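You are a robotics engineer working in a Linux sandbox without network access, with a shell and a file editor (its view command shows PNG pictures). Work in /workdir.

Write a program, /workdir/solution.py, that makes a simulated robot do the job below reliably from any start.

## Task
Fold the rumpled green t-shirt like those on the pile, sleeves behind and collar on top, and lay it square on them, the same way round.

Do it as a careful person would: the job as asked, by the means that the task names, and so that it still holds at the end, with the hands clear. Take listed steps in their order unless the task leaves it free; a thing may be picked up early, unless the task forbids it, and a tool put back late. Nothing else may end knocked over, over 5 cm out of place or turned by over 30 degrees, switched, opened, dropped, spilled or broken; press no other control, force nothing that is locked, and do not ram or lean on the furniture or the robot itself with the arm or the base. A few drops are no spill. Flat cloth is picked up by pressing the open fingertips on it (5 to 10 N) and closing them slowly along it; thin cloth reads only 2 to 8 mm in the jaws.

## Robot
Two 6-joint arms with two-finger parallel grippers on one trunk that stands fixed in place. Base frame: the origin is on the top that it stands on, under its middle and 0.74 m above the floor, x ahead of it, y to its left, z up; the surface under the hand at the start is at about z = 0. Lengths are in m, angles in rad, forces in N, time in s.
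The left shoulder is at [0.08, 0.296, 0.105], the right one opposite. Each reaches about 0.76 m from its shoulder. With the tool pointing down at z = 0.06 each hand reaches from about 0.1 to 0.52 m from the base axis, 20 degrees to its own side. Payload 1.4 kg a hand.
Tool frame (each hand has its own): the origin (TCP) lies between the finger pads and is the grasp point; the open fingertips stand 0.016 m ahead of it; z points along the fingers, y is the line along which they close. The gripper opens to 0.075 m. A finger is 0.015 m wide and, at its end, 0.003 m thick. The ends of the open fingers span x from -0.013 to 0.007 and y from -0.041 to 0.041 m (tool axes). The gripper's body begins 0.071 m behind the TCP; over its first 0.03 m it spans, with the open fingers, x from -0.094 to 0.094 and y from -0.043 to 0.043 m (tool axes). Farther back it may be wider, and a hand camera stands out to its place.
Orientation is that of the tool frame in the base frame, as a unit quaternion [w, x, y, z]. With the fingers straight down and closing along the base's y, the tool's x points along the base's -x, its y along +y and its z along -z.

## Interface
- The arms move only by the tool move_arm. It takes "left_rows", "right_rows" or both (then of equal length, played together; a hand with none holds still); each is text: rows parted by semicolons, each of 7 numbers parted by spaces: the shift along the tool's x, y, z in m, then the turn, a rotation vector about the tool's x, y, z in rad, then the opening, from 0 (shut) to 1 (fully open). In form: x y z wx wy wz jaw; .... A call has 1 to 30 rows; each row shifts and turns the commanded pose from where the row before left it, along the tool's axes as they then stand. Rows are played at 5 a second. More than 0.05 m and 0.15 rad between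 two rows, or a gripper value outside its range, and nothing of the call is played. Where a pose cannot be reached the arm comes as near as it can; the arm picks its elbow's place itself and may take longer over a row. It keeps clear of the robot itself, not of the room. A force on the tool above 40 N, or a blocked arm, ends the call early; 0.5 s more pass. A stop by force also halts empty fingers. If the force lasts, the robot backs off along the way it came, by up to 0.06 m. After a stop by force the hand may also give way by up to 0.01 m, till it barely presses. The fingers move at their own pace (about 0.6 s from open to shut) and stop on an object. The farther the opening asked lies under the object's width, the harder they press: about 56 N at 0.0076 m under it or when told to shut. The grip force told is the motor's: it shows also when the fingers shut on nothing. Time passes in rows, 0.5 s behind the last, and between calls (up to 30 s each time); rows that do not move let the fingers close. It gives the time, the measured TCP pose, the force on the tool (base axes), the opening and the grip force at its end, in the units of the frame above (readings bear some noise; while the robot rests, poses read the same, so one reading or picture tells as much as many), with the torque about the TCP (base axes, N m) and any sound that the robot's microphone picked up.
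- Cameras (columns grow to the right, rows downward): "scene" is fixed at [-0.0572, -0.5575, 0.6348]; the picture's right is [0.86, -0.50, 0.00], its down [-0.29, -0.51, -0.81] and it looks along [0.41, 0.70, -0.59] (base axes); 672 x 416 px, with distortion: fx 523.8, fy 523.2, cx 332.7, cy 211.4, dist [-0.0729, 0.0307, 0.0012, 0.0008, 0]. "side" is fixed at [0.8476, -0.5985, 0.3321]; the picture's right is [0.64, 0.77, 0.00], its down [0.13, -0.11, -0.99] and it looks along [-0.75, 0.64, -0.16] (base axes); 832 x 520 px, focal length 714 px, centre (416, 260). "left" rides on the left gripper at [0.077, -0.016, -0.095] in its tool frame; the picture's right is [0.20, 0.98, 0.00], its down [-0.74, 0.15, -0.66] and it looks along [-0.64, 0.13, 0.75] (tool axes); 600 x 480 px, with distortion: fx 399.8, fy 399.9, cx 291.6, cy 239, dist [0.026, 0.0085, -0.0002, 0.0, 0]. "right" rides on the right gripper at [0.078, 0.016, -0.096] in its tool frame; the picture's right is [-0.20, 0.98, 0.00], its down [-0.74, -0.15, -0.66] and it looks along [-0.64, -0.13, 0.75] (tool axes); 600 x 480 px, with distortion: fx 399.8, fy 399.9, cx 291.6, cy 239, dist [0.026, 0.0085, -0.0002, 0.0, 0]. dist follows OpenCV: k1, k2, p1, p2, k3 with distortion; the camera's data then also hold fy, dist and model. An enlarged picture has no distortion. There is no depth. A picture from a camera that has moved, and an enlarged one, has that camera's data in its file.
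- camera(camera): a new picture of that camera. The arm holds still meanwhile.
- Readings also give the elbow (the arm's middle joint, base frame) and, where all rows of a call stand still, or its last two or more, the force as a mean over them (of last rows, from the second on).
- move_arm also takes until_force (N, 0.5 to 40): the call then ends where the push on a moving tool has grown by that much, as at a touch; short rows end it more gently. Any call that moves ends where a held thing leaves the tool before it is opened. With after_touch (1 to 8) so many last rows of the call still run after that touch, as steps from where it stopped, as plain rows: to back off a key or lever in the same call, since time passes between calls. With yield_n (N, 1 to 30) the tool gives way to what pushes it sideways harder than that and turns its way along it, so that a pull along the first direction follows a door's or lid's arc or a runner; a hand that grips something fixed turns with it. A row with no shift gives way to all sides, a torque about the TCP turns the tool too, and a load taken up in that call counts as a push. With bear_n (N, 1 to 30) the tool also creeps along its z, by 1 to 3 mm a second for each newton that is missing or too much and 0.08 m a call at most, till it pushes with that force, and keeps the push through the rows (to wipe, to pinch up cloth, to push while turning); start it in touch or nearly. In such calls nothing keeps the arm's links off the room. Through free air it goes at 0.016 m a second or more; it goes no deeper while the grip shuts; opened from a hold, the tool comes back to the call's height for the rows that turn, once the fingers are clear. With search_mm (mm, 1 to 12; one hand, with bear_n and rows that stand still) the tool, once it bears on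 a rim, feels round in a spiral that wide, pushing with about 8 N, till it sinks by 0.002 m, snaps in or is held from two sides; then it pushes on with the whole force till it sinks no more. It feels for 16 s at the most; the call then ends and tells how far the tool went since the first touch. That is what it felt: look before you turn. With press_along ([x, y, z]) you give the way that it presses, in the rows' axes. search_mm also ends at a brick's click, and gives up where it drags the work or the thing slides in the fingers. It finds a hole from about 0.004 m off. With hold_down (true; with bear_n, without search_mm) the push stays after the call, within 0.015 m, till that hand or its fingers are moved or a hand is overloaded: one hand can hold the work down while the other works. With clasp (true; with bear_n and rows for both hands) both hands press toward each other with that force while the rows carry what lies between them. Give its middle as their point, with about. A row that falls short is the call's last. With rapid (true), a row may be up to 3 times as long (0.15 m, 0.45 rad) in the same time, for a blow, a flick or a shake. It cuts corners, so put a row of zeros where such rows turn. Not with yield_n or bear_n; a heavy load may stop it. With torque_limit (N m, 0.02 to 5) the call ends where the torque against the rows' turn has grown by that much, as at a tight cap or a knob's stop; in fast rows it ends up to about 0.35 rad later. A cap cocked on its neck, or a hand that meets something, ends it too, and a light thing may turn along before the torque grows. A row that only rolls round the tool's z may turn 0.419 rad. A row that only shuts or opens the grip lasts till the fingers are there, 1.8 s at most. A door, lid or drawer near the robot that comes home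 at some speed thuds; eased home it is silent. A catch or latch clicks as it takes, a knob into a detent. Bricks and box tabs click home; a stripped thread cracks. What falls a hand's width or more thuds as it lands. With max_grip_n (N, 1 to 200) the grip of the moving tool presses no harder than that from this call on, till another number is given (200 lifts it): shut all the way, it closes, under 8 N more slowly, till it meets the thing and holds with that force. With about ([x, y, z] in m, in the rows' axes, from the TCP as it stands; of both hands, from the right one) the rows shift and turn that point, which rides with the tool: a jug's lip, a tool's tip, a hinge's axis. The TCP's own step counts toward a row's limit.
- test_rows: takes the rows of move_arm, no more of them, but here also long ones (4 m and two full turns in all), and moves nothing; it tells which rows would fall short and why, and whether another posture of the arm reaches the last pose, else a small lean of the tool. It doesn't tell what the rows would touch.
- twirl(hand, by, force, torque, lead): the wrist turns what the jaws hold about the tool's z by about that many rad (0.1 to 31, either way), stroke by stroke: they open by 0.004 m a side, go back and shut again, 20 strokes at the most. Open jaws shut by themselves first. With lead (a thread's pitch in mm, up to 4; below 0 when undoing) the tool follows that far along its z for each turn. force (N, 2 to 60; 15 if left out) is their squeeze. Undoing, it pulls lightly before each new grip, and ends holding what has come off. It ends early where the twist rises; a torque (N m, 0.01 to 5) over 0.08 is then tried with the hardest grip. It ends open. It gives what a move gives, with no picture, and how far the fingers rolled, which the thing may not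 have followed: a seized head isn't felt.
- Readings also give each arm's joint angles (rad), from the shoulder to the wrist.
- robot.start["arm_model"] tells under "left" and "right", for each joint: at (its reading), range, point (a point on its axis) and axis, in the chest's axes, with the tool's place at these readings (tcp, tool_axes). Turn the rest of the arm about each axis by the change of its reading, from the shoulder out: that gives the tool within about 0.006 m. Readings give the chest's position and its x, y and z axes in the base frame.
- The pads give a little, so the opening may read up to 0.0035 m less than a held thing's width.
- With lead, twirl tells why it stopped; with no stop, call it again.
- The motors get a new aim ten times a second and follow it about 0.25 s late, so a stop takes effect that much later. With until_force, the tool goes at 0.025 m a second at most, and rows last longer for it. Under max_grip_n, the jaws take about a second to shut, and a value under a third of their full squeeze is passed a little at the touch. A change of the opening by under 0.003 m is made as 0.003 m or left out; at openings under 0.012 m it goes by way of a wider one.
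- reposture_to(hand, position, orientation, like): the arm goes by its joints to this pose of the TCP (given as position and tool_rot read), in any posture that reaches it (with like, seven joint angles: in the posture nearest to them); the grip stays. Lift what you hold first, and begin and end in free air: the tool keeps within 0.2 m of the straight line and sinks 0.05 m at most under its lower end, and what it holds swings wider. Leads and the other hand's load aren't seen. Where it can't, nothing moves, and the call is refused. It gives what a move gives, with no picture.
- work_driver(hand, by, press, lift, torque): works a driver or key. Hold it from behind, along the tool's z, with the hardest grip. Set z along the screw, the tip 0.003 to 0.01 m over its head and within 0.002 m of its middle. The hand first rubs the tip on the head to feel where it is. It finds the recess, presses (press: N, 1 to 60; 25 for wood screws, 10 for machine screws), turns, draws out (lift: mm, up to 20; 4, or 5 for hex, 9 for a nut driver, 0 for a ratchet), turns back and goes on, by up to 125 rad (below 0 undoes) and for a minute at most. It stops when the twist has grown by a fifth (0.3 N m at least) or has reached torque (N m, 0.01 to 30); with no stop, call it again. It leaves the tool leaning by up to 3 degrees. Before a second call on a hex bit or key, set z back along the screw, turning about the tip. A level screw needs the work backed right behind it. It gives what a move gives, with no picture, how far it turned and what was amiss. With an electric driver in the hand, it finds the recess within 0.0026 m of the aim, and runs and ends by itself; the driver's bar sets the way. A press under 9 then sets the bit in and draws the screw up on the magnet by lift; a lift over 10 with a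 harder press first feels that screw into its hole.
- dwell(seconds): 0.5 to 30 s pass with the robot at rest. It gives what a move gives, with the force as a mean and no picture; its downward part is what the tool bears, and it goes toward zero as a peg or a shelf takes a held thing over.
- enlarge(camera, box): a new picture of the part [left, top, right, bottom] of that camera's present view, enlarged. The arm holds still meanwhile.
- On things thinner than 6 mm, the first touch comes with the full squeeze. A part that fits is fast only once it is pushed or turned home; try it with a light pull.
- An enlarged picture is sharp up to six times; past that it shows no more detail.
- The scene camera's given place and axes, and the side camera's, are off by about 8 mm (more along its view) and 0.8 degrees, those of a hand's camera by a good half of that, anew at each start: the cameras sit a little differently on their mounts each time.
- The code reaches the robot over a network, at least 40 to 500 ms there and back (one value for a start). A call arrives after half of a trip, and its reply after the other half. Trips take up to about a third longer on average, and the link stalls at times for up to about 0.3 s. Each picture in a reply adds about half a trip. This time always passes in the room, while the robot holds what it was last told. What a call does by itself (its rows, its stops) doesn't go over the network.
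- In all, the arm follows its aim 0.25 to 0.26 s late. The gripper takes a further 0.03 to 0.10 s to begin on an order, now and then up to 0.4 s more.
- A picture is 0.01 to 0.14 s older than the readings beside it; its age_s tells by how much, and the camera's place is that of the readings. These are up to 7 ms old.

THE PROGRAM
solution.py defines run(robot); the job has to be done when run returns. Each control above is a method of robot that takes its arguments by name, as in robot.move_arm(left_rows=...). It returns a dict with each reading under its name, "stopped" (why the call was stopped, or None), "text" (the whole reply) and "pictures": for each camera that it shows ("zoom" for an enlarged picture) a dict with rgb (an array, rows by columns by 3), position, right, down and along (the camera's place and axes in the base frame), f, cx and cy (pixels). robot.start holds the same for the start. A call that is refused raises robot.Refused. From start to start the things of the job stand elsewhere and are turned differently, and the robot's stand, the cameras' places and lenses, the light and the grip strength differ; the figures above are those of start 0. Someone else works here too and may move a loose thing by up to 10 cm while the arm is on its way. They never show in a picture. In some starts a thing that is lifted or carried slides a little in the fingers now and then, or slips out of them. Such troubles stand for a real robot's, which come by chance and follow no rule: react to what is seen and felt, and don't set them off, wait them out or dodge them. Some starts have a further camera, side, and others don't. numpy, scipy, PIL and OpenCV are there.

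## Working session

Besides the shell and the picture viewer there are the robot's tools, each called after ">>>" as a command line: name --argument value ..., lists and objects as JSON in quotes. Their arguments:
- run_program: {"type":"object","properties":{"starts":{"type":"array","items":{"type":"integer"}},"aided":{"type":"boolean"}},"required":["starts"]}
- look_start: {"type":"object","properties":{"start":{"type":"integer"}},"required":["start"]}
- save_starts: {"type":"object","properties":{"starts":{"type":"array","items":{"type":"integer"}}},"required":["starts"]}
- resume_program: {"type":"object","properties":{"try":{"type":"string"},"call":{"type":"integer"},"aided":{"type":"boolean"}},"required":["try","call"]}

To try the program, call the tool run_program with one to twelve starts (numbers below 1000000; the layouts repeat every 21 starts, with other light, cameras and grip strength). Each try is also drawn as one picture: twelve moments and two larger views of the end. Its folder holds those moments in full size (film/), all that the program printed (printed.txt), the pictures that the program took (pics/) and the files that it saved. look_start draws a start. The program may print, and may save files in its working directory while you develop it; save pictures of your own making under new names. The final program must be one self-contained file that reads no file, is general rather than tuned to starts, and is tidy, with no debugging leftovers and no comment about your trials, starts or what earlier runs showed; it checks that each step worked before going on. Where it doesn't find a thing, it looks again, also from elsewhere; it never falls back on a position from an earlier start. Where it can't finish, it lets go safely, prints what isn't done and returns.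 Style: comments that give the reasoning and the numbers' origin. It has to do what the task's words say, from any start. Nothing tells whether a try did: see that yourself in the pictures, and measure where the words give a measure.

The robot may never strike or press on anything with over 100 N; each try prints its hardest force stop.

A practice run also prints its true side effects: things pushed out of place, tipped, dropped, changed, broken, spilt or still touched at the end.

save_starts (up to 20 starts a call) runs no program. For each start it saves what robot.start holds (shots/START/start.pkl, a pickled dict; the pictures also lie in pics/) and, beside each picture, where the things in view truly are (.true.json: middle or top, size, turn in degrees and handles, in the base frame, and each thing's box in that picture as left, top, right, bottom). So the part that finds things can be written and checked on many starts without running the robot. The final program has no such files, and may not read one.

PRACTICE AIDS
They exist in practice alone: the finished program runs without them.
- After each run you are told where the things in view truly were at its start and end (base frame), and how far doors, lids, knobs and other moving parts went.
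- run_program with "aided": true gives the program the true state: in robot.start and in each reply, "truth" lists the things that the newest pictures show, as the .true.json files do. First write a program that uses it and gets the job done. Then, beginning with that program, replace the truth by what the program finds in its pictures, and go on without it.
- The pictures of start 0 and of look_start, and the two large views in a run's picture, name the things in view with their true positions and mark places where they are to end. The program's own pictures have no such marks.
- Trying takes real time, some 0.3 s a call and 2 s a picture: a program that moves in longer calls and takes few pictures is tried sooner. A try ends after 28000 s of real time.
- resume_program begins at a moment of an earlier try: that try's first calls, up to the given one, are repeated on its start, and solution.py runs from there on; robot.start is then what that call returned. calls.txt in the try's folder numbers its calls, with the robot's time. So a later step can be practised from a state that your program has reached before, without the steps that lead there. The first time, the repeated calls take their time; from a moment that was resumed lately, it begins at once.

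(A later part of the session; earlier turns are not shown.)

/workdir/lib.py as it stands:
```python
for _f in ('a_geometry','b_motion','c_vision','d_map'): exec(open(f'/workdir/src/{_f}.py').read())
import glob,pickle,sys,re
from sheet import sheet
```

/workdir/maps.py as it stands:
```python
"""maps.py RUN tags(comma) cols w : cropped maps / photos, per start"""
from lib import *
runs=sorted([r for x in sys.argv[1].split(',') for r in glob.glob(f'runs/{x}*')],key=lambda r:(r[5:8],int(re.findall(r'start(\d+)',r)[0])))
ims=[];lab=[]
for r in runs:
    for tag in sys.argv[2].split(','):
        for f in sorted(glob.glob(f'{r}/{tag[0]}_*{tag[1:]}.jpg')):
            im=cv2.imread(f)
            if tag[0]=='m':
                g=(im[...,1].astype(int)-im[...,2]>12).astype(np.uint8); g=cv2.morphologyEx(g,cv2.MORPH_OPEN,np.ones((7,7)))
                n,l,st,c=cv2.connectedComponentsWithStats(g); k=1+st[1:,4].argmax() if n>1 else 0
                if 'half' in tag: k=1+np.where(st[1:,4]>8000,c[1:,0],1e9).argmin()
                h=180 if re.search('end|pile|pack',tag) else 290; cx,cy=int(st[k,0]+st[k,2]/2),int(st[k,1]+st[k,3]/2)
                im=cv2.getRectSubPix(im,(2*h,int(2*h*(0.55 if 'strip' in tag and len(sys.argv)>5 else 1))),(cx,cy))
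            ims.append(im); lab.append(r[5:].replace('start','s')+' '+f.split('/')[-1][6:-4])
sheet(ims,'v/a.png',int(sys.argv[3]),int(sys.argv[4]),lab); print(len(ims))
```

```bash
cd /workdir && grep -h "confirmed" runs/0{26,28,29,30}*/log.txt | cut -c1-200 | sort | awk 'NR%2==1' | head -24; grep -H "shoulders" runs/0{26,29,30}*/log.txt | sed 's/runs.//;s/.log.txt:shoulders//' | awk '{printf "%s ",$1; for(i=2;i<=NF;i++) if ($i ~ /^0\.00[0-9]+$|^0\.0[0-9]{8,}$/) printf "%.4f ",$i; print ""}' | head -40; python maps.py 029,030 mflat 7 280
```

```text
confirmed [0.77 0.99 0.77 0.88 0.97 0.99 0.86 1.   0.96 0.91 0.99 0.93 0.99 0.9 ] [array([-1.3,  0.7, -1. ,  0. , -1.1, -1. ]), array([ 0.6, -0.1, -0.3, -2.4,  1.2, -1.7])]
confirmed [0.94 0.95 0.91 0.9  0.96 1.   0.86 0.95 0.97 0.96 0.96 0.94 0.95 0.98] [array([-1.5,  1.4, -1.7,  2.5,  0.9, -4.5]), array([ 0.3,  0.6, -1.6, -0.8, -0.3,  1.6])]
confirmed [0.94 0.97 0.89 0.65 0.93 1.   0.92 0.88 0.93 0.99 0.97 0.97 0.98 0.94] [array([-0.9,  0.8, -1.6,  0.3, -0.8,  4.3]), array([-0.8,  0.2, -0.9, -0.6, -0.9, -2.7])]
confirmed [0.95 0.96 0.79 0.83 0.96 0.96 0.88 0.91 0.98 0.92 0.99 0.94 0.99 0.91] [array([-0.8,  0.6, -1.6, -3. , -1.3, -2.1]), array([-1. ,  0.9, -2.5, -1.2,  0.6, -1.2])]
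confirmed [0.96 0.94 0.87 0.79 0.94 0.97 0.92 0.91 0.92 0.93 0.99 0.96 0.99 0.94] [array([-0.8,  1.1, -2.1,  1.4,  0.7, -0.8]), array([ 0.2,  0.7, -1.8,  0.1,  0.8, -1.6])]
confirmed [0.96 1.   0.76 0.82 0.95 0.96 0.83 0.96 0.92 0.89 1.   0.92 0.99 0.96] [array([-0.7,  0.6, -1.6, -3. , -1.2, -2.1]), array([-1.1,  0.9, -2.5, -1.2,  0.6, -1. ])]
confirmed [0.97 0.97 0.83 0.76 0.92 1.   0.93 0.86 0.96 0.99 1.   0.96 0.98 0.95] [array([-0.9,  1. , -1.9,  0.4, -0.7,  4.3]), array([-0.9,  0.4, -1. , -0.6, -0.8, -2.7])]
confirmed [0.97 0.98 0.87 0.84 0.95 0.96 0.91 0.91 0.86 0.88 0.99 0.96 0.98 0.96] [array([-0.8,  1.3, -2.3,  1.3,  0.7, -0.9]), array([-0.1,  0.8, -1.8,  0.2,  0.8, -1.6])]
confirmed [0.97 0.99 0.85 0.71 0.99 0.94 0.87 0.9  0.86 0.97 0.99 0.95 0.96 0.88] [array([ 0.2,  0.6, -1.4, -1.8,  1.3, -4.9]), array([ 0.1,  0.4, -1.4, -1.6,  1.7,  0.3])]
confirmed [0.97 0.99 0.9  0.8  0.94 0.98 0.87 0.93 0.96 0.98 1.   0.98 0.99 0.93] [array([ 0.5,  0.5, -1.3, -2.6,  0.3, -3.2]), array([-1. ,  1. , -1.9,  0.2,  1.1, -2.5])]
confirmed [0.98 0.98 0.88 0.69 0.97 0.93 0.89 0.92 0.95 0.98 0.95 0.96 0.91 0.91] [array([ 0.3,  0.6, -1.2,  1.1,  1. ,  0.5]), array([-1.3,  1. , -0.9,  3.2, -0. ,  0.3])]
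confirmed [0.98 0.99 0.83 0.76 0.92 0.96 0.83 0.94 0.98 0.9  0.97 0.91 0.99 0.94] [array([-0.8,  0.8, -1.9, -2.9, -1.3, -2.3]), array([-1.1,  1. , -2.6, -1.2,  0.7, -1.1])]
confirmed [0.98 1.   0.8  0.8  1.   0.97 0.95 0.92 0.93 0.99 0.97 0.98 0.97 0.95] [array([ 3.3,  1.4, -3. , -1.9,  2.5, -0.6]), array([-2.8,  1.3, -1. ,  5.3,  2. ,  0.2])]
confirmed [0.99 0.97 0.89 0.67 0.96 0.97 0.89 0.96 0.96 0.95 0.96 0.96 0.92 0.9 ] [array([ 0.5,  0.6, -1.3,  1.1,  1. ,  0.7]), array([-1.5,  0.8, -0.8,  3.4, -0. ,  0.3])]
confirmed [1.   0.99 0.76 0.85 0.99 0.96 0.94 0.97 0.96 0.95 0.99 0.99 0.92 0.93] [array([-0.5,  0.5,  0. ,  2.6,  2.3,  0.3]), array([-0.5,  0.6, -0.8,  2.9, -0.1,  1.8])]
confirmed [1.   0.99 0.82 0.88 0.99 0.95 0.92 0.97 0.96 0.88 1.   0.98 0.9  0.91] [array([-0.5,  0.6,  0. ,  2.5,  2.3,  0.2]), array([-0.5,  0.6, -0.7,  2.7, -0.2,  1.7])]
confirmed [1.   1.   0.82 0.96 0.95 0.99 0.82 0.88 0.97 0.97 1.   0.97 0.99 0.94] [array([-1.3,  0.8, -1.4,  0.3,  0.4, -0.3]), array([-0.8,  1.2, -2. , -0.3, -0.3,  2.2])]
confirmed [1.   1.   0.83 0.93 0.95 0.99 0.82 0.87 0.97 0.97 0.99 0.99 0.99 0.95] [array([-1. ,  0.5, -1. ,  0.1,  0.4, -0.1]), array([-0.7,  1.1, -1.7, -0.3, -0.4,  2.2])]
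confirmed [1.   1.   0.87 0.88 0.98 0.94 0.94 0.96 0.95 0.93 0.99 0.97 0.94 0.97] [array([-0.5,  0.6, -0.1,  2.6,  2.3,  0.1]), array([-0.6,  0.5, -1. ,  3. , -0.1,  1.8])]
confirmed [1.   1.   0.89 0.98 0.91 0.98 0.89 0.93 0.99 1.   0.99 0.93 0.96 0.92] [array([-0.5,  1.2, -2. , -1.4,  0.1, -1.1]), array([-0.6,  1.4, -2.5, -1.2, -0.6, -1.1])]
026_start0 0.0016 0.0015 
026_start1 0.0013 0.0017 
026_start10 0.0015 0.0016 
026_start12 0.0014 0.0015 
026_start13 0.0015 0.0013 
026_start16 0.0014 0.0018 
026_start5 0.0014 0.0015 
026_start6 0.0018 0.0014 
026_start7 0.0015 0.0015 
026_start8 0.0015 0.0015 
029_start0 0.0014 0.0016 
029_start1 0.0013 0.0014 
029_start10 0.0013 0.0015 
029_start12 0.0014 0.0014 
029_start16 0.0013 0.0016 
029_start4 0.0015 0.0015 
029_start5 0.0012 0.0015 
029_start7 0.0014 0.0015 
029_start8 0.0016 0.0015 
029_start9 0.0013 0.0013 
030_start0 0.0016 0.0015 
030_start1 0.0014 0.0015 
030_start10 0.0013 0.0016 
030_start12 0.0015 0.0016 
030_start13 0.0015 0.0013 
030_start3 0.0013 0.0018 
030_start4 0.0014 0.0014 
030_start5 0.0013 0.0015 
030_start7 0.0013 0.0014 
030_start8 0.0015 0.0015 
20
```

View /workdir/v/a.png

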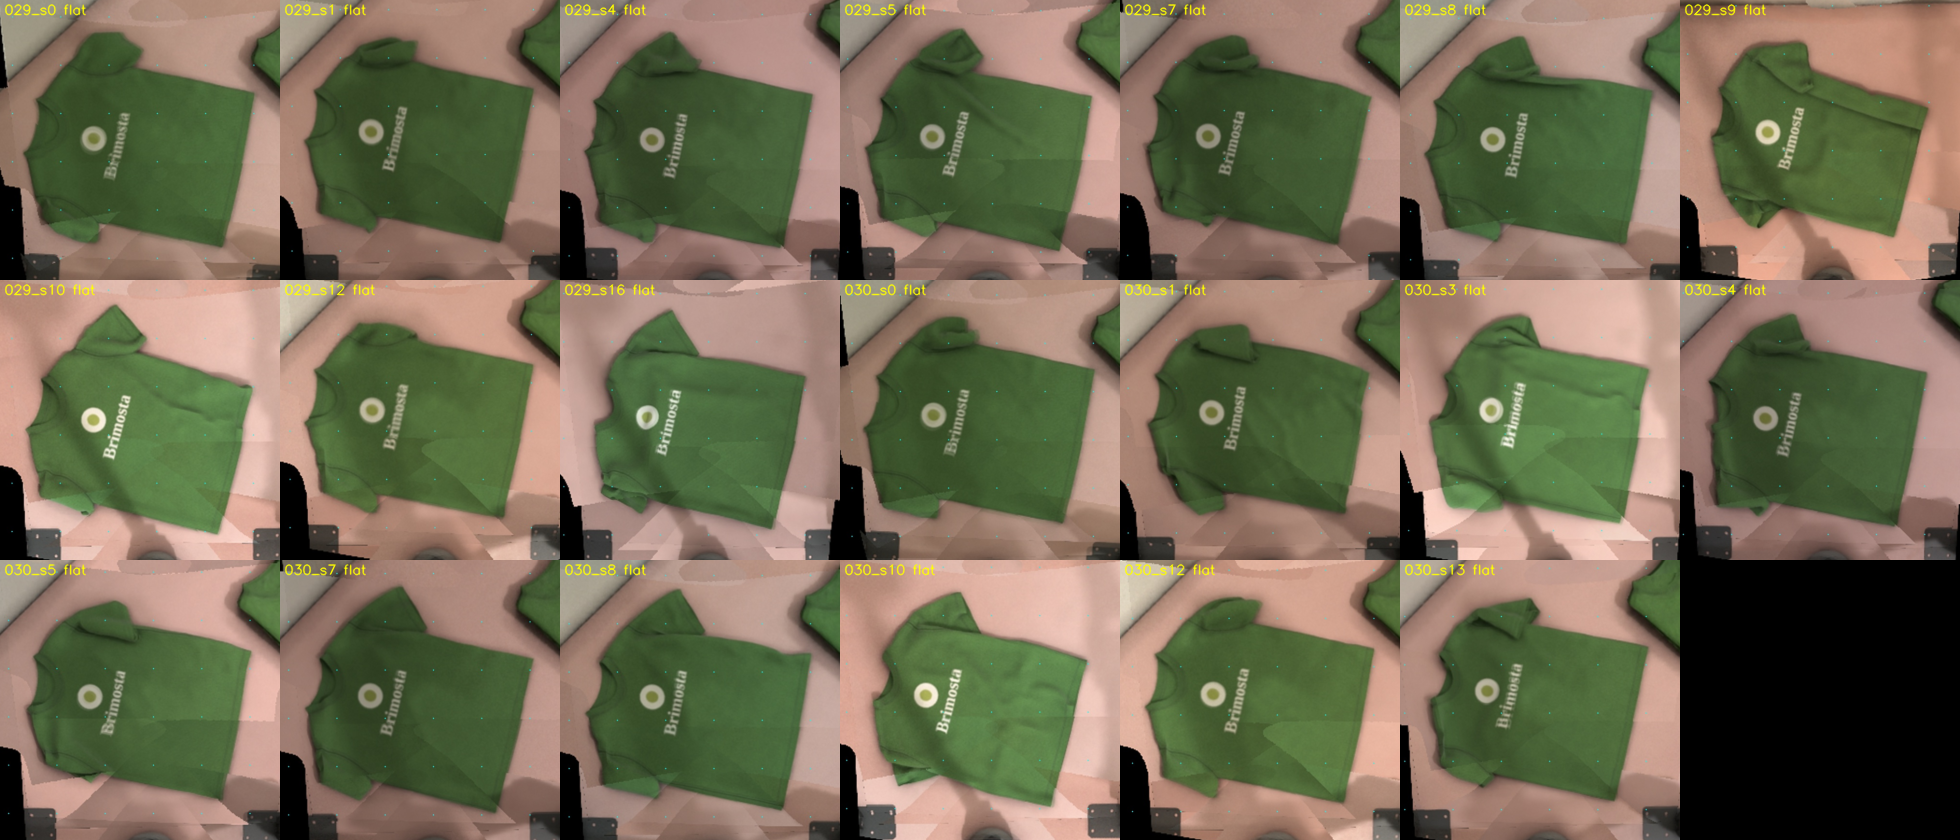

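```bash
cd /workdir && grep -B1 "leant" runs/0[23]*/log.txt | cut -c1-220; grep -h "!!" runs/0{28,29,30}*/log.txt | head; for s in 7 3; do sed -n '1,/flat c/p' runs/030_start$s/log.txt | cut -c1-130; done
```

```text
runs/025_start0/log.txt-[82] 2s t=170.6 n=3   | l [535 145  29] F[-2 -1  2] g30.0/0 | r [ 438 -149   13] F[-4 -1  0] g30.0/0
runs/025_start0/log.txt:     >> the left forearm leant on something, up to 12 N
runs/025_start0/log.txt-[83] 2s t=171.5 n=1   | l [530 150   9] F[1 0 1] g30.0/0 | r [ 438 -143   15] F[-4 -2 -1] g30.0/0
runs/025_start0/log.txt:     >> the left forearm leant on something, up to 13 N
--
runs/025_start0/log.txt-[85] 5s t=173.8 n=4 {'bear_n': 8}  | l [529 150   5] F[ 0 -1  3] g30.2/0
runs/025_start0/log.txt:     >> the left forearm leant on something, up to 4 N
--
runs/026_start0/log.txt-[110] 4s t=217.2 n=4   | l [366 183  19] F[2 2 2] g30.0/0 | r [251 216  16] F[ -3 -11   0] g30.2/0
runs/026_start0/log.txt:     >> the right forearm leant on something, up to 9 N
--
runs/026_start0/log.txt-     >> left hand out of reach, approached as far as the arm can: row 1 (row 1: the arm would meet the other arm; short by 0.004 m and 0.0 rad)
runs/026_start0/log.txt:     >> the left forearm leant on something, up to 12 N
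runs/026_start0/log.txt-[112] 5s t=218.9 n=1  stopped in row 1 (left hand): the arm was blocked (forearm on the other arm); the commande | l [367 184  20] F[0 1 0] g30.0/0 | r [252 215  17] F[1 0 1] g30.2/0
runs/026_start0/log.txt:     >> the left forearm leant on something, up to 12 N
--
runs/029_start0/log.txt-     >> left hand out of reach, approached as far as the arm can: row 1 (row 1: the arm would meet the other arm; short by 0.012 m and 0.052 rad)
runs/029_start0/log.txt:     >> the left forearm leant on something, up to 7 N
--
runs/029_start0/log.txt-     >> left hand out of reach, approached as far as the arm can: row 2 (row 2: the arm would meet the robot's body; short by 0.0 m and 0.0 rad)
runs/029_start0/log.txt:     >> the left forearm leant on something, up to 7 N
[1] 3s t=2.5 n=9   | l [255 301 299] F[ 0 -1  2] g74.9/0 | r [ 254 -302  298] F[1 1 1] g74.9/0
[2] 2s t=5.5 n=11   | l [170 134 361] F[1 2 2] g74.9/0
[4] 1s t=7.4 n=3   | l [242 104 390] F[-1 -1 -6] g74.9/0
[6] 2s t=11.1 n=13   | l [129 103 230] F[1 0 2] g74.9/0
[8] 3s t=16.9 n=23   | l [326  30 311] F[ 0  2 -2] g74.9/0
[10] 2s t=20.6 n=13   | l [302 169 135] F[ 2 -2  1] g74.9/0
[12] 1s t=24.0 n=11   | l [217  55 136] F[-1  1 -1] g74.9/0
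[14] 1s t=27.6 n=12   | l [330  96  94] F[ 1 -1  1] g74.9/0
[16] 2s t=32.5 n=19   | l [258 301 293] F[1 0 0] g74.9/0
[17] 1s t=35.6 n=11   | r [ 169 -131  359] F[ 0 -3  3] g74.9/0
[19] 1s t=37.3 n=3   | r [ 246 -102  394] F[-1  0 -4] g74.9/0
[21] 2s t=41.1 n=13   | r [ 127 -104  228] F[ 2 -1  2] g74.9/0
[23] 2s t=46.9 n=23   | r [328 -31 310] F[0 1 0] g74.9/0
[25] 2s t=50.7 n=13   | r [ 299 -166  136] F[2 1 2] g74.9/0
[27] 1s t=54.0 n=11   | r [218 -56 134] F[-2 -2 -1] g74.9/0
[29] 1s t=57.6 n=12   | r [331 -95  91] F[2 3 1] g74.9/0
[31] 2s t=62.7 n=19   | r [ 257 -303  300] F[ 0  0 -1] g74.9/0
confirmed [0.96 0.94 0.87 0.79 0.94 0.97 0.92 0.91 0.92 0.93 0.99 0.96 0.99 0.94] [array([-0.8,  1.1, -2.1,  1.4,  0.7, -0.8]), ar
shoulders [0.40247744 0.12578286 0.        ] 25.546432397696993 0.0013340892148688852 [0.43589567 0.0445091  0.        ] 1.9586285
[32] 1s t=66.5 n=2   | r [ 255 -303  299] F[-1 -1  2] g74.9/0
[33] 2s t=70.3 n=15   | l [313 176  95] F[0 1 0] g74.9/0 | r [376 -39  89] F[-4 -3 -1] g74.9/0
[34] 1s t=72.0 n=2   | l [318 173  16] F[-1 -1  1] g30.1/0 | r [381 -33  20] F[-1 -1  0] g29.4/0
[35] 2s t=73.0 n=1   | l [316 172  15] F[ 3 -1  0] g30.1/0 | r [379 -37  15] F[2 2 0] g29.4/0
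[36] 2s t=73.9 n=1   | l [314 173  16] F[ 3  0 -1] g30.1/0 | r [379 -38  14] F[1 0 0] g29.4/0
[37] 5s t=75.5 n=4 {'bear_n': 8}  | l [313 173   8] F[0 1 2] g30.1/0
[38] 10s t=77.1 n=4 {'bear_n': 8}  | l [313 172   7] F[ 0 -1  9] g30.1/0
[39] 11s t=78.6 n=4 {'bear_n': 8}  | r [380 -37   8] F[1 1 1] g29.4/0
[40] 17s t=80.3 n=4 {'bear_n': 8}  | r [380 -36   7] F[1 1 7] g29.4/0
   pinch miss {'left': array([-1.,  0.,  7.]), 'right': array([1., 2., 7.])} tilt [np.float64(-0.2), np.float64(-0.2)]
[41] 31s t=82.8 n=1 {'max_grip_n': 25}  | l [317 171   8] F[-1  0  8] g2.1/26 | r [382 -34   7] F[-1 -1  6] g2.1/26
[42] 34s t=87.0 n=17   | l [312  96 444] F[2 1 1] g2.1/26 | r [ 404 -153  440] F[1 1 3] g2.1/26
[43] 26s t=90.9 n=15   | l [ 145 -147  402] F[ 1 -1 -1] g2.1/26 | r [ 401 -203  405] F[0 2 2] g2.1/26
[44] 33s t=95.5 n=19   | l [228 226  21] F[ 1 -3  2] g2.1/26 | r [484 163  20] F[-4 -6  0] g2.1/26
[45] 12s t=97.6 n=1   | l [227 226  20] F[ 2 -1  1] g37.1/0 | r [488 165  26] F[1 1 0] g37.1/0
[46] 6s t=99.2 n=4   | l [226 225 107] F[-2  0 -3] g37.1/0 | r [467 144  99] F[ 0  0 -1] g37.1/0
[47] 4s t=105.8 n=28   | l [256 304 298] F[ 1 -2 -1] g74.9/0 | r [ 167 -131  368] F[-1  2 -2] g74.9/0
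[49] 1s t=107.8 n=4   | r [302 -61 391] F[-3 -1 -4] g74.9/0
[51] 2s t=111.0 n=10   | l [169 132 360] F[0 2 0] g74.9/0 | r [ 252 -304  302] F[1 1 3] g74.9/0
[53] 1s t=113.0 n=4   | l [299  65 392] F[-2  0 -4] g74.9/0
flat [ 0.26388097 -0.16875589  0.        ] 76.50153416163735 0.001502570601018854 0.41077621492426053
    flat c [[162, 227, 4], [95, -128, 2], [409, -207, 13], [539, 103, 10]] own [[101, -130, 11], [407, -206, 3], [558, 70, 2], [18
[1] 1s t=2.7 n=9   | l [253 302 299] F[ 1 -1  2] g75.1/0 | r [ 251 -301  298] F[1 2 3] g75.1/0
[2] 2s t=5.7 n=10   | l [172 131 361] F[0 2 3] g75.1/0
[4] 1s t=7.5 n=2   | l [243 104 396] F[ 0  0 -4] g75.1/0
[6] 2s t=11.6 n=13   | l [128 103 224] F[1 0 1] g75.1/0
[8] 3s t=17.6 n=23   | l [327  33 313] F[-1  3 -4] g75.1/0
[10] 2s t=21.6 n=13   | l [304 165 138] F[0 0 1] g75.1/0
[12] 2s t=25.1 n=11   | l [217  54 131] F[-1  3 -1] g75.1/0
[14] 1s t=28.9 n=12   | l [329  99  93] F[-4  2 -2] g75.1/0
[16] 4s t=34.2 n=19   | l [259 300 298] F[0 0 1] g75.1/0
[17] 2s t=37.4 n=11   | r [ 174 -133  363] F[ 1 -1 -1] g75.1/0
[19] 1s t=39.2 n=2   | r [ 244 -100  393] F[ 0 -1 -4] g75.1/0
[21] 2s t=43.2 n=13   | r [ 126 -104  228] F[0 1 2] g75.1/0
[23] 2s t=49.1 n=23   | r [327 -33 311] F[0 0 0] g75.1/0
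[25] 2s t=53.1 n=13   | r [ 301 -166  135] F[3 3 2] g75.1/0
[27] 1s t=56.6 n=11   | r [221 -56 134] F[-2 -3 -3] g75.1/0
[29] 2s t=60.4 n=12   | r [329 -97  94] F[-1  0  1] g75.1/0
[31] 2s t=65.5 n=19   | r [ 256 -303  295] F[2 1 3] g75.1/0
confirmed [1.   1.   0.9  0.92 0.98 1.   0.9  0.86 0.93 0.97 0.95 0.96 0.94 0.91] [array([-1.2,  0.9, -0.8,  4.4, -0.6, -2.5]), ar
shoulders [ 0.44507314 -0.05947396  0.        ] -18.075428432160788 0.0012738172837001756 [ 0.41497148 -0.1374112   0.        ] -4
[32] 1s t=69.2 n=2   | r [ 251 -302  295] F[ 1 -2  2] g75.1/0
[33] 2s t=73.1 n=15   | l [411  35  91] F[-4  4 -2] g75.1/0 | r [ 319 -159   94] F[0 0 1] g75.1/0
[34] 1s t=74.9 n=2   | l [416  32  23] F[0 0 1] g30.0/0 | r [ 319 -160   19] F[-1 -1  0] g30.0/0
[35] 2s t=76.0 n=1   | l [412  36  13] F[-1  1  0] g30.0/0 | r [ 318 -160   18] F[ 0 -1  1] g30.0/0
[36] 2s t=77.1 n=1   | l [414  36  17] F[-5  2 -1] g30.0/0 | r [ 317 -159   17] F[ 0 -1  1] g30.0/0
[37] 3s t=78.7 n=4 {'bear_n': 8}  | l [416  35  11] F[-1  0  1] g30.0/0
[38] 10s t=80.4 n=4 {'bear_n': 8}  | l [417  35   5] F[ 2 -2  7] g30.0/0
[39] 14s t=82.0 n=4 {'bear_n': 8}  | l [416  35   4] F[ 3 -2  8] g30.0/0
[40] 14s t=83.7 n=4 {'bear_n': 8}  | r [ 319 -158    6] F[-1 -1  2] g30.0/0
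[41] 13s t=85.3 n=4 {'bear_n': 8}  | r [ 318 -158    5] F[0 0 9] g30.0/0
   pinch miss {'left': array([ 3., -1.,  5.]), 'right': array([1., 1., 5.])} tilt [np.float64(0.5), np.float64(0.4)]
[42] 25s t=88.3 n=1 {'max_grip_n': 25}  | l [417  33   5] F[0 0 7] g3.3/26 | r [ 323 -157    6] F[-2 -2  7] g1.9/24
[43] 42s t=93.4 n=19   | l [313  96 437] F[-1 -2 -2] g3.3/25 | r [ 400 -153  445] F[2 0 4] g1.9/24
[44] 24s t=97.6 n=16   | l [ 148 -145  409] F[0 0 1] g3.3/25 | r [ 401 -204  406] F[0 1 2] g1.9/23
[45] 31s t=102.3 n=19   | l [227 221  13] F[ 1 -2  2] g3.0/24 | r [483 166  16] F[-4 -5  0] g1.5/22
[46] 7s t=103.5 n=1   | l [226 221  12] F[0 0 1] g37.0/0 | r [486 170  20] F[ 0 -2  0] g37.4/0
[47] 6s t=105.2 n=4   | l [223 223  99] F[-1 -2 -1] g37.0/0 | r [468 146  96] F[ 2  2 -2] g37.4/0
[48] 4s t=111.7 n=27   | l [258 301 300] F[ 1  0 -1] g75.1/0 | r [ 168 -131  368] F[ 0  1 -1] g75.1/0
[50] 2s t=114.1 n=4   | r [299 -64 393] F[-3  1 -5] g75.1/0
[52] 2s t=117.5 n=10   | l [170 132 363] F[1 2 2] g75.1/0 | r [ 256 -300  299] F[ 0 -2  0] g75.1/0
[54] 1s t=119.7 n=4   | l [302  61 395] F[-2  0 -3] g75.1/0
flat [ 0.27705396 -0.16953928  0.        ] 80.80186745525663 0.0023259994927233296 0.39822419528925
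    flat c [[165, 216, 6], [121, -137, 2], [435, -199, 12], [503, 167, 5]] own [[132, -140, 5], [430, -198, 2], [546, 58, 14], [17
```

```bash
cd /workdir && ls && wc -l src/*.py && cat mk.sh && cat src/a_geometry.py src/b_motion.py
```

```text
__pycache__
base.py
cal1.py
cal2.py
cal3.py
cal4.py
cal5.py
cal6.py
e1.py
e2.py
e3.py
e4.py
e5.py
e6.py
e7.py
e8.py
ends.py
keep
kin.py
lib.py
maps.py
meas.py
mk.sh
mock.py
opt.py
ortho.py
pics
res.py
runs
sheet.py
shots
show.py
solution.py
src
start0
t1.py
t14.py
t15.py
t16.py
t17.py
t18.py
t19.py
t2.py
t20.py
t21.py
t22.py
t23.py
v
variants.json
views.py
  124 src/a_geometry.py
  130 src/b_motion.py
  174 src/c_vision.py
   81 src/d_map.py
   70 src/dev.py
  114 src/e_job.py
   65 src/f_steps.py
  152 src/g_down.py
   98 src/h_pile.py
   46 src/x13.py
  108 src/x14.py
  132 src/x15.py
   31 src/x16.py
   45 src/x17.py
   48 src/x18.py
   37 src/x19.py
   24 src/x20.py
   30 src/x21.py
   25 src/x22.py
 1534 total
#!/bin/bash
cd /workdir; cat src/a_geometry.py src/b_motion.py src/c_vision.py src/d_map.py src/dev.py src/e_job.py "$@" > solution.py; python -m py_compile solution.py
import re

import cv2
import numpy as np
from scipy import ndimage
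from scipy.spatial import cKDTree
from scipy.spatial.transform import Rotation

HANDS = ("left", "right")
SIDE = {"left": 1, "right": -1}
UP = np.array([0.0, 0.0, 1.0])
TIP = 0.016        # the fingertips stand this far ahead of the TCP
FULL_GAP = 0.075   # the gripper's whole opening


class Trouble(Exception):
    """A step did not work out."""


# ---------------------------------------------------------------- geometry

def vec(*numbers):
    return np.array(numbers, float)


def turn(rotvec):
    return cv2.Rodrigues(np.array(rotvec, float))[0]


def rotvec(matrix):
    return Rotation.from_matrix(matrix).as_rotvec()


def along(degrees):
    """The level unit vector with this heading."""
    return vec(np.cos(np.radians(degrees)), np.sin(np.radians(degrees)), 0)


def heading(v):
    return np.degrees(np.arctan2(v[1], v[0]))


def wrap(degrees):
    return (degrees + 180) % 360 - 180


def tool(yaw, lean=0.0, toward=0.0):
    """Fingers down, closing across the heading `yaw`; then the tips lean toward a heading."""
    down = turn(np.radians(yaw) * UP) @ np.diag([-1.0, 1.0, -1.0])
    return turn(np.radians(lean) * along(toward - 90)) @ down


class Arm:
    """One arm's kinematics, from the model that the robot gives."""

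    MOVING = [0, 1, 3, 4, 5, 6]   # the third of the seven readings belongs to no joint

    def __init__(self, model, chest):
        self.rest = np.array(model["at"])[self.MOVING]
        self.points = np.array(model["point"])[self.MOVING] + chest
        axes = np.array(model["axis"])[self.MOVING]
        self.axes = axes / np.linalg.norm(axes, axis=1, keepdims=True)
        self.tcp = np.array(model["tcp"]) + chest
        self.tool_axes = Rotation.from_matrix(np.array(model["tool_axes"]).T).as_matrix()
        # The margin keeps a trailing or sagging arm off its joints' ends.
        self.low, self.high = (np.array(model["range"])[self.MOVING] + [0.06, -0.06]).T
        # The elbow is straight at 0.24 rad; near there the arm stalls and misreads forces.
        self.low[2] = 0.62
        self.foot = self.points[0] * [1, 1, 0]
        self.offset = np.zeros(6)   # true joint angles less the readings
        self.mount = np.zeros(6)    # the camera's true turn and shift on its mount

    def chain(self, q):
        """The tool's place and axes, and each joint's place and axis."""
        rot, shift, points, axes = np.eye(3), np.zeros(3), [], []
        for point, axis, angle in zip(self.points, self.axes, q - self.rest):
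            points.append(rot @ point + shift)
            axes.append(rot @ axis)
            step = turn(axis * angle)
            shift = rot @ (point - step @ point) + shift
            rot = rot @ step
        return rot @ self.tcp + shift, rot @ self.tool_axes, np.array(points), np.array(axes)

    def pose(self, q):
        return self.chain(q)[:2]

    def within_reach(self, tip, axes):
        """The axes, leaned outward as far as a high or far place demands."""
        out = (tip - self.foot) * [1, 1, 0]
        reach = np.linalg.norm(out)
        lean = np.arctan2(axes[:, 2] @ out / reach, -axes[2, 2])
        # Seen from the side the arm is two links of 0.26 m from a shoulder at (0.02, 0.105),
        # and the fingertips hang 0.257 m under the wrist and 0.044 m nearer in.
        for need in np.arange(lean, np.pi / 2, 0.01):
            wrist = complex(reach - 0.02, tip[2] - 0.105) + complex(0.044, 0.257) * np.exp(1j * need)
            if abs(wrist) < 0.49 and np.angle(wrist) - np.arccos(abs(wrist) / 0.52) < need + 0.07:
                break
        return turn((need - lean) * np.cross(out / reach, UP)) @ axes

    def solve(self, tip, axes, q):
        """True joint angles for the fingertips' pose, from the guess q; the lean gives way."""
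        axes = self.within_reach(tip, axes)
        place = tip - TIP * axes[:, 2]
        weight = 0.02   # m per rad: the place counts far more than the lean
        low, high = self.low + self.offset, self.high + self.offset
        q = np.clip(q, low, high)
        for _ in range(40):
            p, rot, points, hinges = self.chain(q)
            error = np.r_[place - p, weight * rotvec(axes @ rot.T)]
            jacobian = np.r_[np.cross(hinges, p - points).T, weight * hinges.T]
            free = np.ones(6, bool)
            for _ in range(3):
                j = jacobian * free
                step = np.linalg.solve(j.T @ j + 2e-5 * np.eye(6), j.T @ error)
                stuck = ((q <= low) & (step < 0)) | ((q >= high) & (step > 0))
                if not stuck.any():
                    break
                free &= ~stuck
            size = np.abs(step).max()
            q = np.clip(q + step * 0.3 / max(size, 0.3), low, high)
            if size < 1e-3:
                break
        return q


# ---------------------------------------------------------------- moving

class Hands:
    """Moves the fingertips in true coordinates, through the robot's relative rows."""

    def __init__(self, robot):
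        self.robot, self.now = robot, robot.start
        chest = np.array(self.now["chest position"])
        self.arms = {h: Arm(self.now["arm_model"][h], chest) for h in HANDS}
        # Rows count along the commanded axes, so these are tracked; the commanded place is
        # taken from the reading at each call, which cancels the soft joints' sag.
        self.aimed = {h: self.read_pose(h)[1] for h in HANDS}
        self.jaw = {h: 1.0 for h in HANDS}

    def readings(self, hand):
        return np.array(self.now[hand + "_joint angles"])[Arm.MOVING]

    def joints(self, hand):
        return self.readings(hand) + self.arms[hand].offset

    def read_pose(self, hand):
        w, x, y, z = self.now[hand + "_tool_rot"]
        return np.array(self.now[hand + "_position"]), Rotation.from_quat([x, y, z, w]).as_matrix()

    def pose(self, hand):
        """The fingertips' true place and the tool's true axes."""
        place, axes = self.arms[hand].pose(self.joints(hand))
        return place + TIP * axes[:, 2], axes

    def gap(self, hand):
        return self.now[hand + "_finger_gap"]

    def call(self, rows, **options):
        """One call of move_arm; a stop leaves the command where the tool is."""
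        self.now = self.robot.move_arm(**options, **{
            h + "_rows": ";".join(" ".join(f"{x:.5f}" for x in row) for row in rows[h])
            for h in rows})
        short = [float(x) for x in re.findall(r"short by ([0-9.]+) m", self.now["text"])]
        if self.now["stopped"] or max(short, default=0) > 0.02:
            self.aimed.update({h: self.read_pose(h)[1] for h in rows})
            raise Trouble(self.now["stopped"] or "a pose was out of reach")

    def play(self, paths):
        """Play equally long lists of true joint angles, split into rows that are short enough."""
        last = {h: (self.read_pose(h)[0], self.aimed[h]) for h in paths}
        rows = {h: [] for h in paths}
        for step in zip(*paths.values()):
            goal = {h: self.arms[h].pose(q - self.arms[h].offset) for h, q in zip(paths, step)}
            shift = {h: goal[h][0] - last[h][0] for h in paths}
            swing = {h: rotvec(last[h][1].T @ goal[h][1]) for h in paths}
            parts = 1 + int(max(max(np.linalg.norm(shift[h]) / 0.049,
                                    np.linalg.norm(swing[h]) / 0.148) for h in paths))
            for h in paths:
                rows[h] += [[*(shift[h] @ last[h][1] @ turn(swing[h] * k / parts) / parts),
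                             *(swing[h] / parts), self.jaw[h]] for k in range(parts)]
            last = goal
        self.aimed.update({h: last[h][1] for h in paths})
        for first in range(0, len(next(iter(rows.values()))), 30):
            self.call({h: rows[h][first:first + 30] for h in rows})

    def move(self, *waypoints, pace=0.04):
        """Straight lines through waypoints {hand: (fingertips, axes)}, pace metres a row."""
        last = {h: self.pose(h) for h in waypoints[0]}
        paths = {h: [self.joints(h)] for h in last}
        for goal in waypoints:
            swing = {h: rotvec(last[h][1].T @ goal[h][1]) for h in last}
            steps = 1 + int(max(max(np.linalg.norm(goal[h][0] - last[h][0]) / pace,
                                    np.linalg.norm(swing[h]) / 0.13) for h in last))
            for share in np.arange(1, steps + 1) / steps:
                for h in last:
                    axes = last[h][1] @ turn(swing[h] * share)
                    tip = last[h][0] + (goal[h][0] - last[h][0]) * share
                    paths[h].append(self.arms[h].solve(tip, axes, paths[h][-1]))
            last = goal
        self.play({h: path[1:] for h, path in paths.items()})

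    def swing(self, goals):
        """Go to true joint angles {hand: q} by the joints, which never meets a joint's end."""
        steps = 1
        for h, q in goals.items():
            poses = [self.arms[h].pose(a) for a in np.linspace(self.joints(h), q, 9)]
            steps = max([steps] + [8 * max(np.linalg.norm(a[0] - b[0]) / 0.046,
                                           np.linalg.norm(rotvec(a[1].T @ b[1])) / 0.14)
                                   for a, b in zip(poses, poses[1:])])
        self.play({h: np.linspace(self.joints(h), q, int(steps) + 2)[1:] for h, q in goals.items()})

    def swing_to(self, goals):
        """Go to poses {hand: (fingertips, axes)} by the joints."""
        self.swing({h: self.arms[h].solve(tip, axes, self.guess(h, tip, axes))
                    for h, (tip, axes) in goals.items()})

    def guess(self, hand, tip, axes):
        """Of a few plain postures that face the place, the one whose tool is turned most alike."""
        arm = self.arms[hand]
        postures = [vec(0, 0, 1.6, 1.3, 1.57, roll) for roll in (-1.6, -0.8, 0, 0.8, 1.6)]
        for q in postures:
            q[0] = np.radians(heading(tip - arm.foot)) * arm.axes[0, 2]
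        return min(postures, key=lambda q: np.linalg.norm(rotvec(arm.pose(q)[1].T @ axes)))

    def settle(self, goals):
        """Friction leaves the tool some millimetres short: add what is missing, twice at most."""
        for _ in range(2):
            if all(np.linalg.norm(self.pose(h)[0] - tip) < 0.003 for h, (tip, _) in goals.items()):
                return
            self.move(goals)

    def stand(self, hands, rows=1, **options):
        self.call({h: [[0, 0, 0, 0, 0, 0, self.jaw[h]]] * rows for h in hands}, **options)

    def grip(self, hands, opening):
        self.jaw.update({h: opening for h in hands})
        self.stand(hands)

    def press(self, hand, force):
        """Creep straight down from just above the cloth until the fingertips bear on it."""
        down = [float(x) for x in -UP @ self.aimed[hand]]
        for _ in range(5):
            height = self.pose(hand)[0][2]
            self.stand([hand], 4, bear_n=force, press_along=down)
            if height - self.pose(hand)[0][2] < 0.002:
                return
        raise Trouble("the fingers did not come to rest on the cloth")

    def picture(self, hand):
        return self.readings(hand), self.robot.camera(camera=hand)["pictures"][hand]

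    def view(self, hand):
        return View(self.arms[hand], *self.picture(hand))
```

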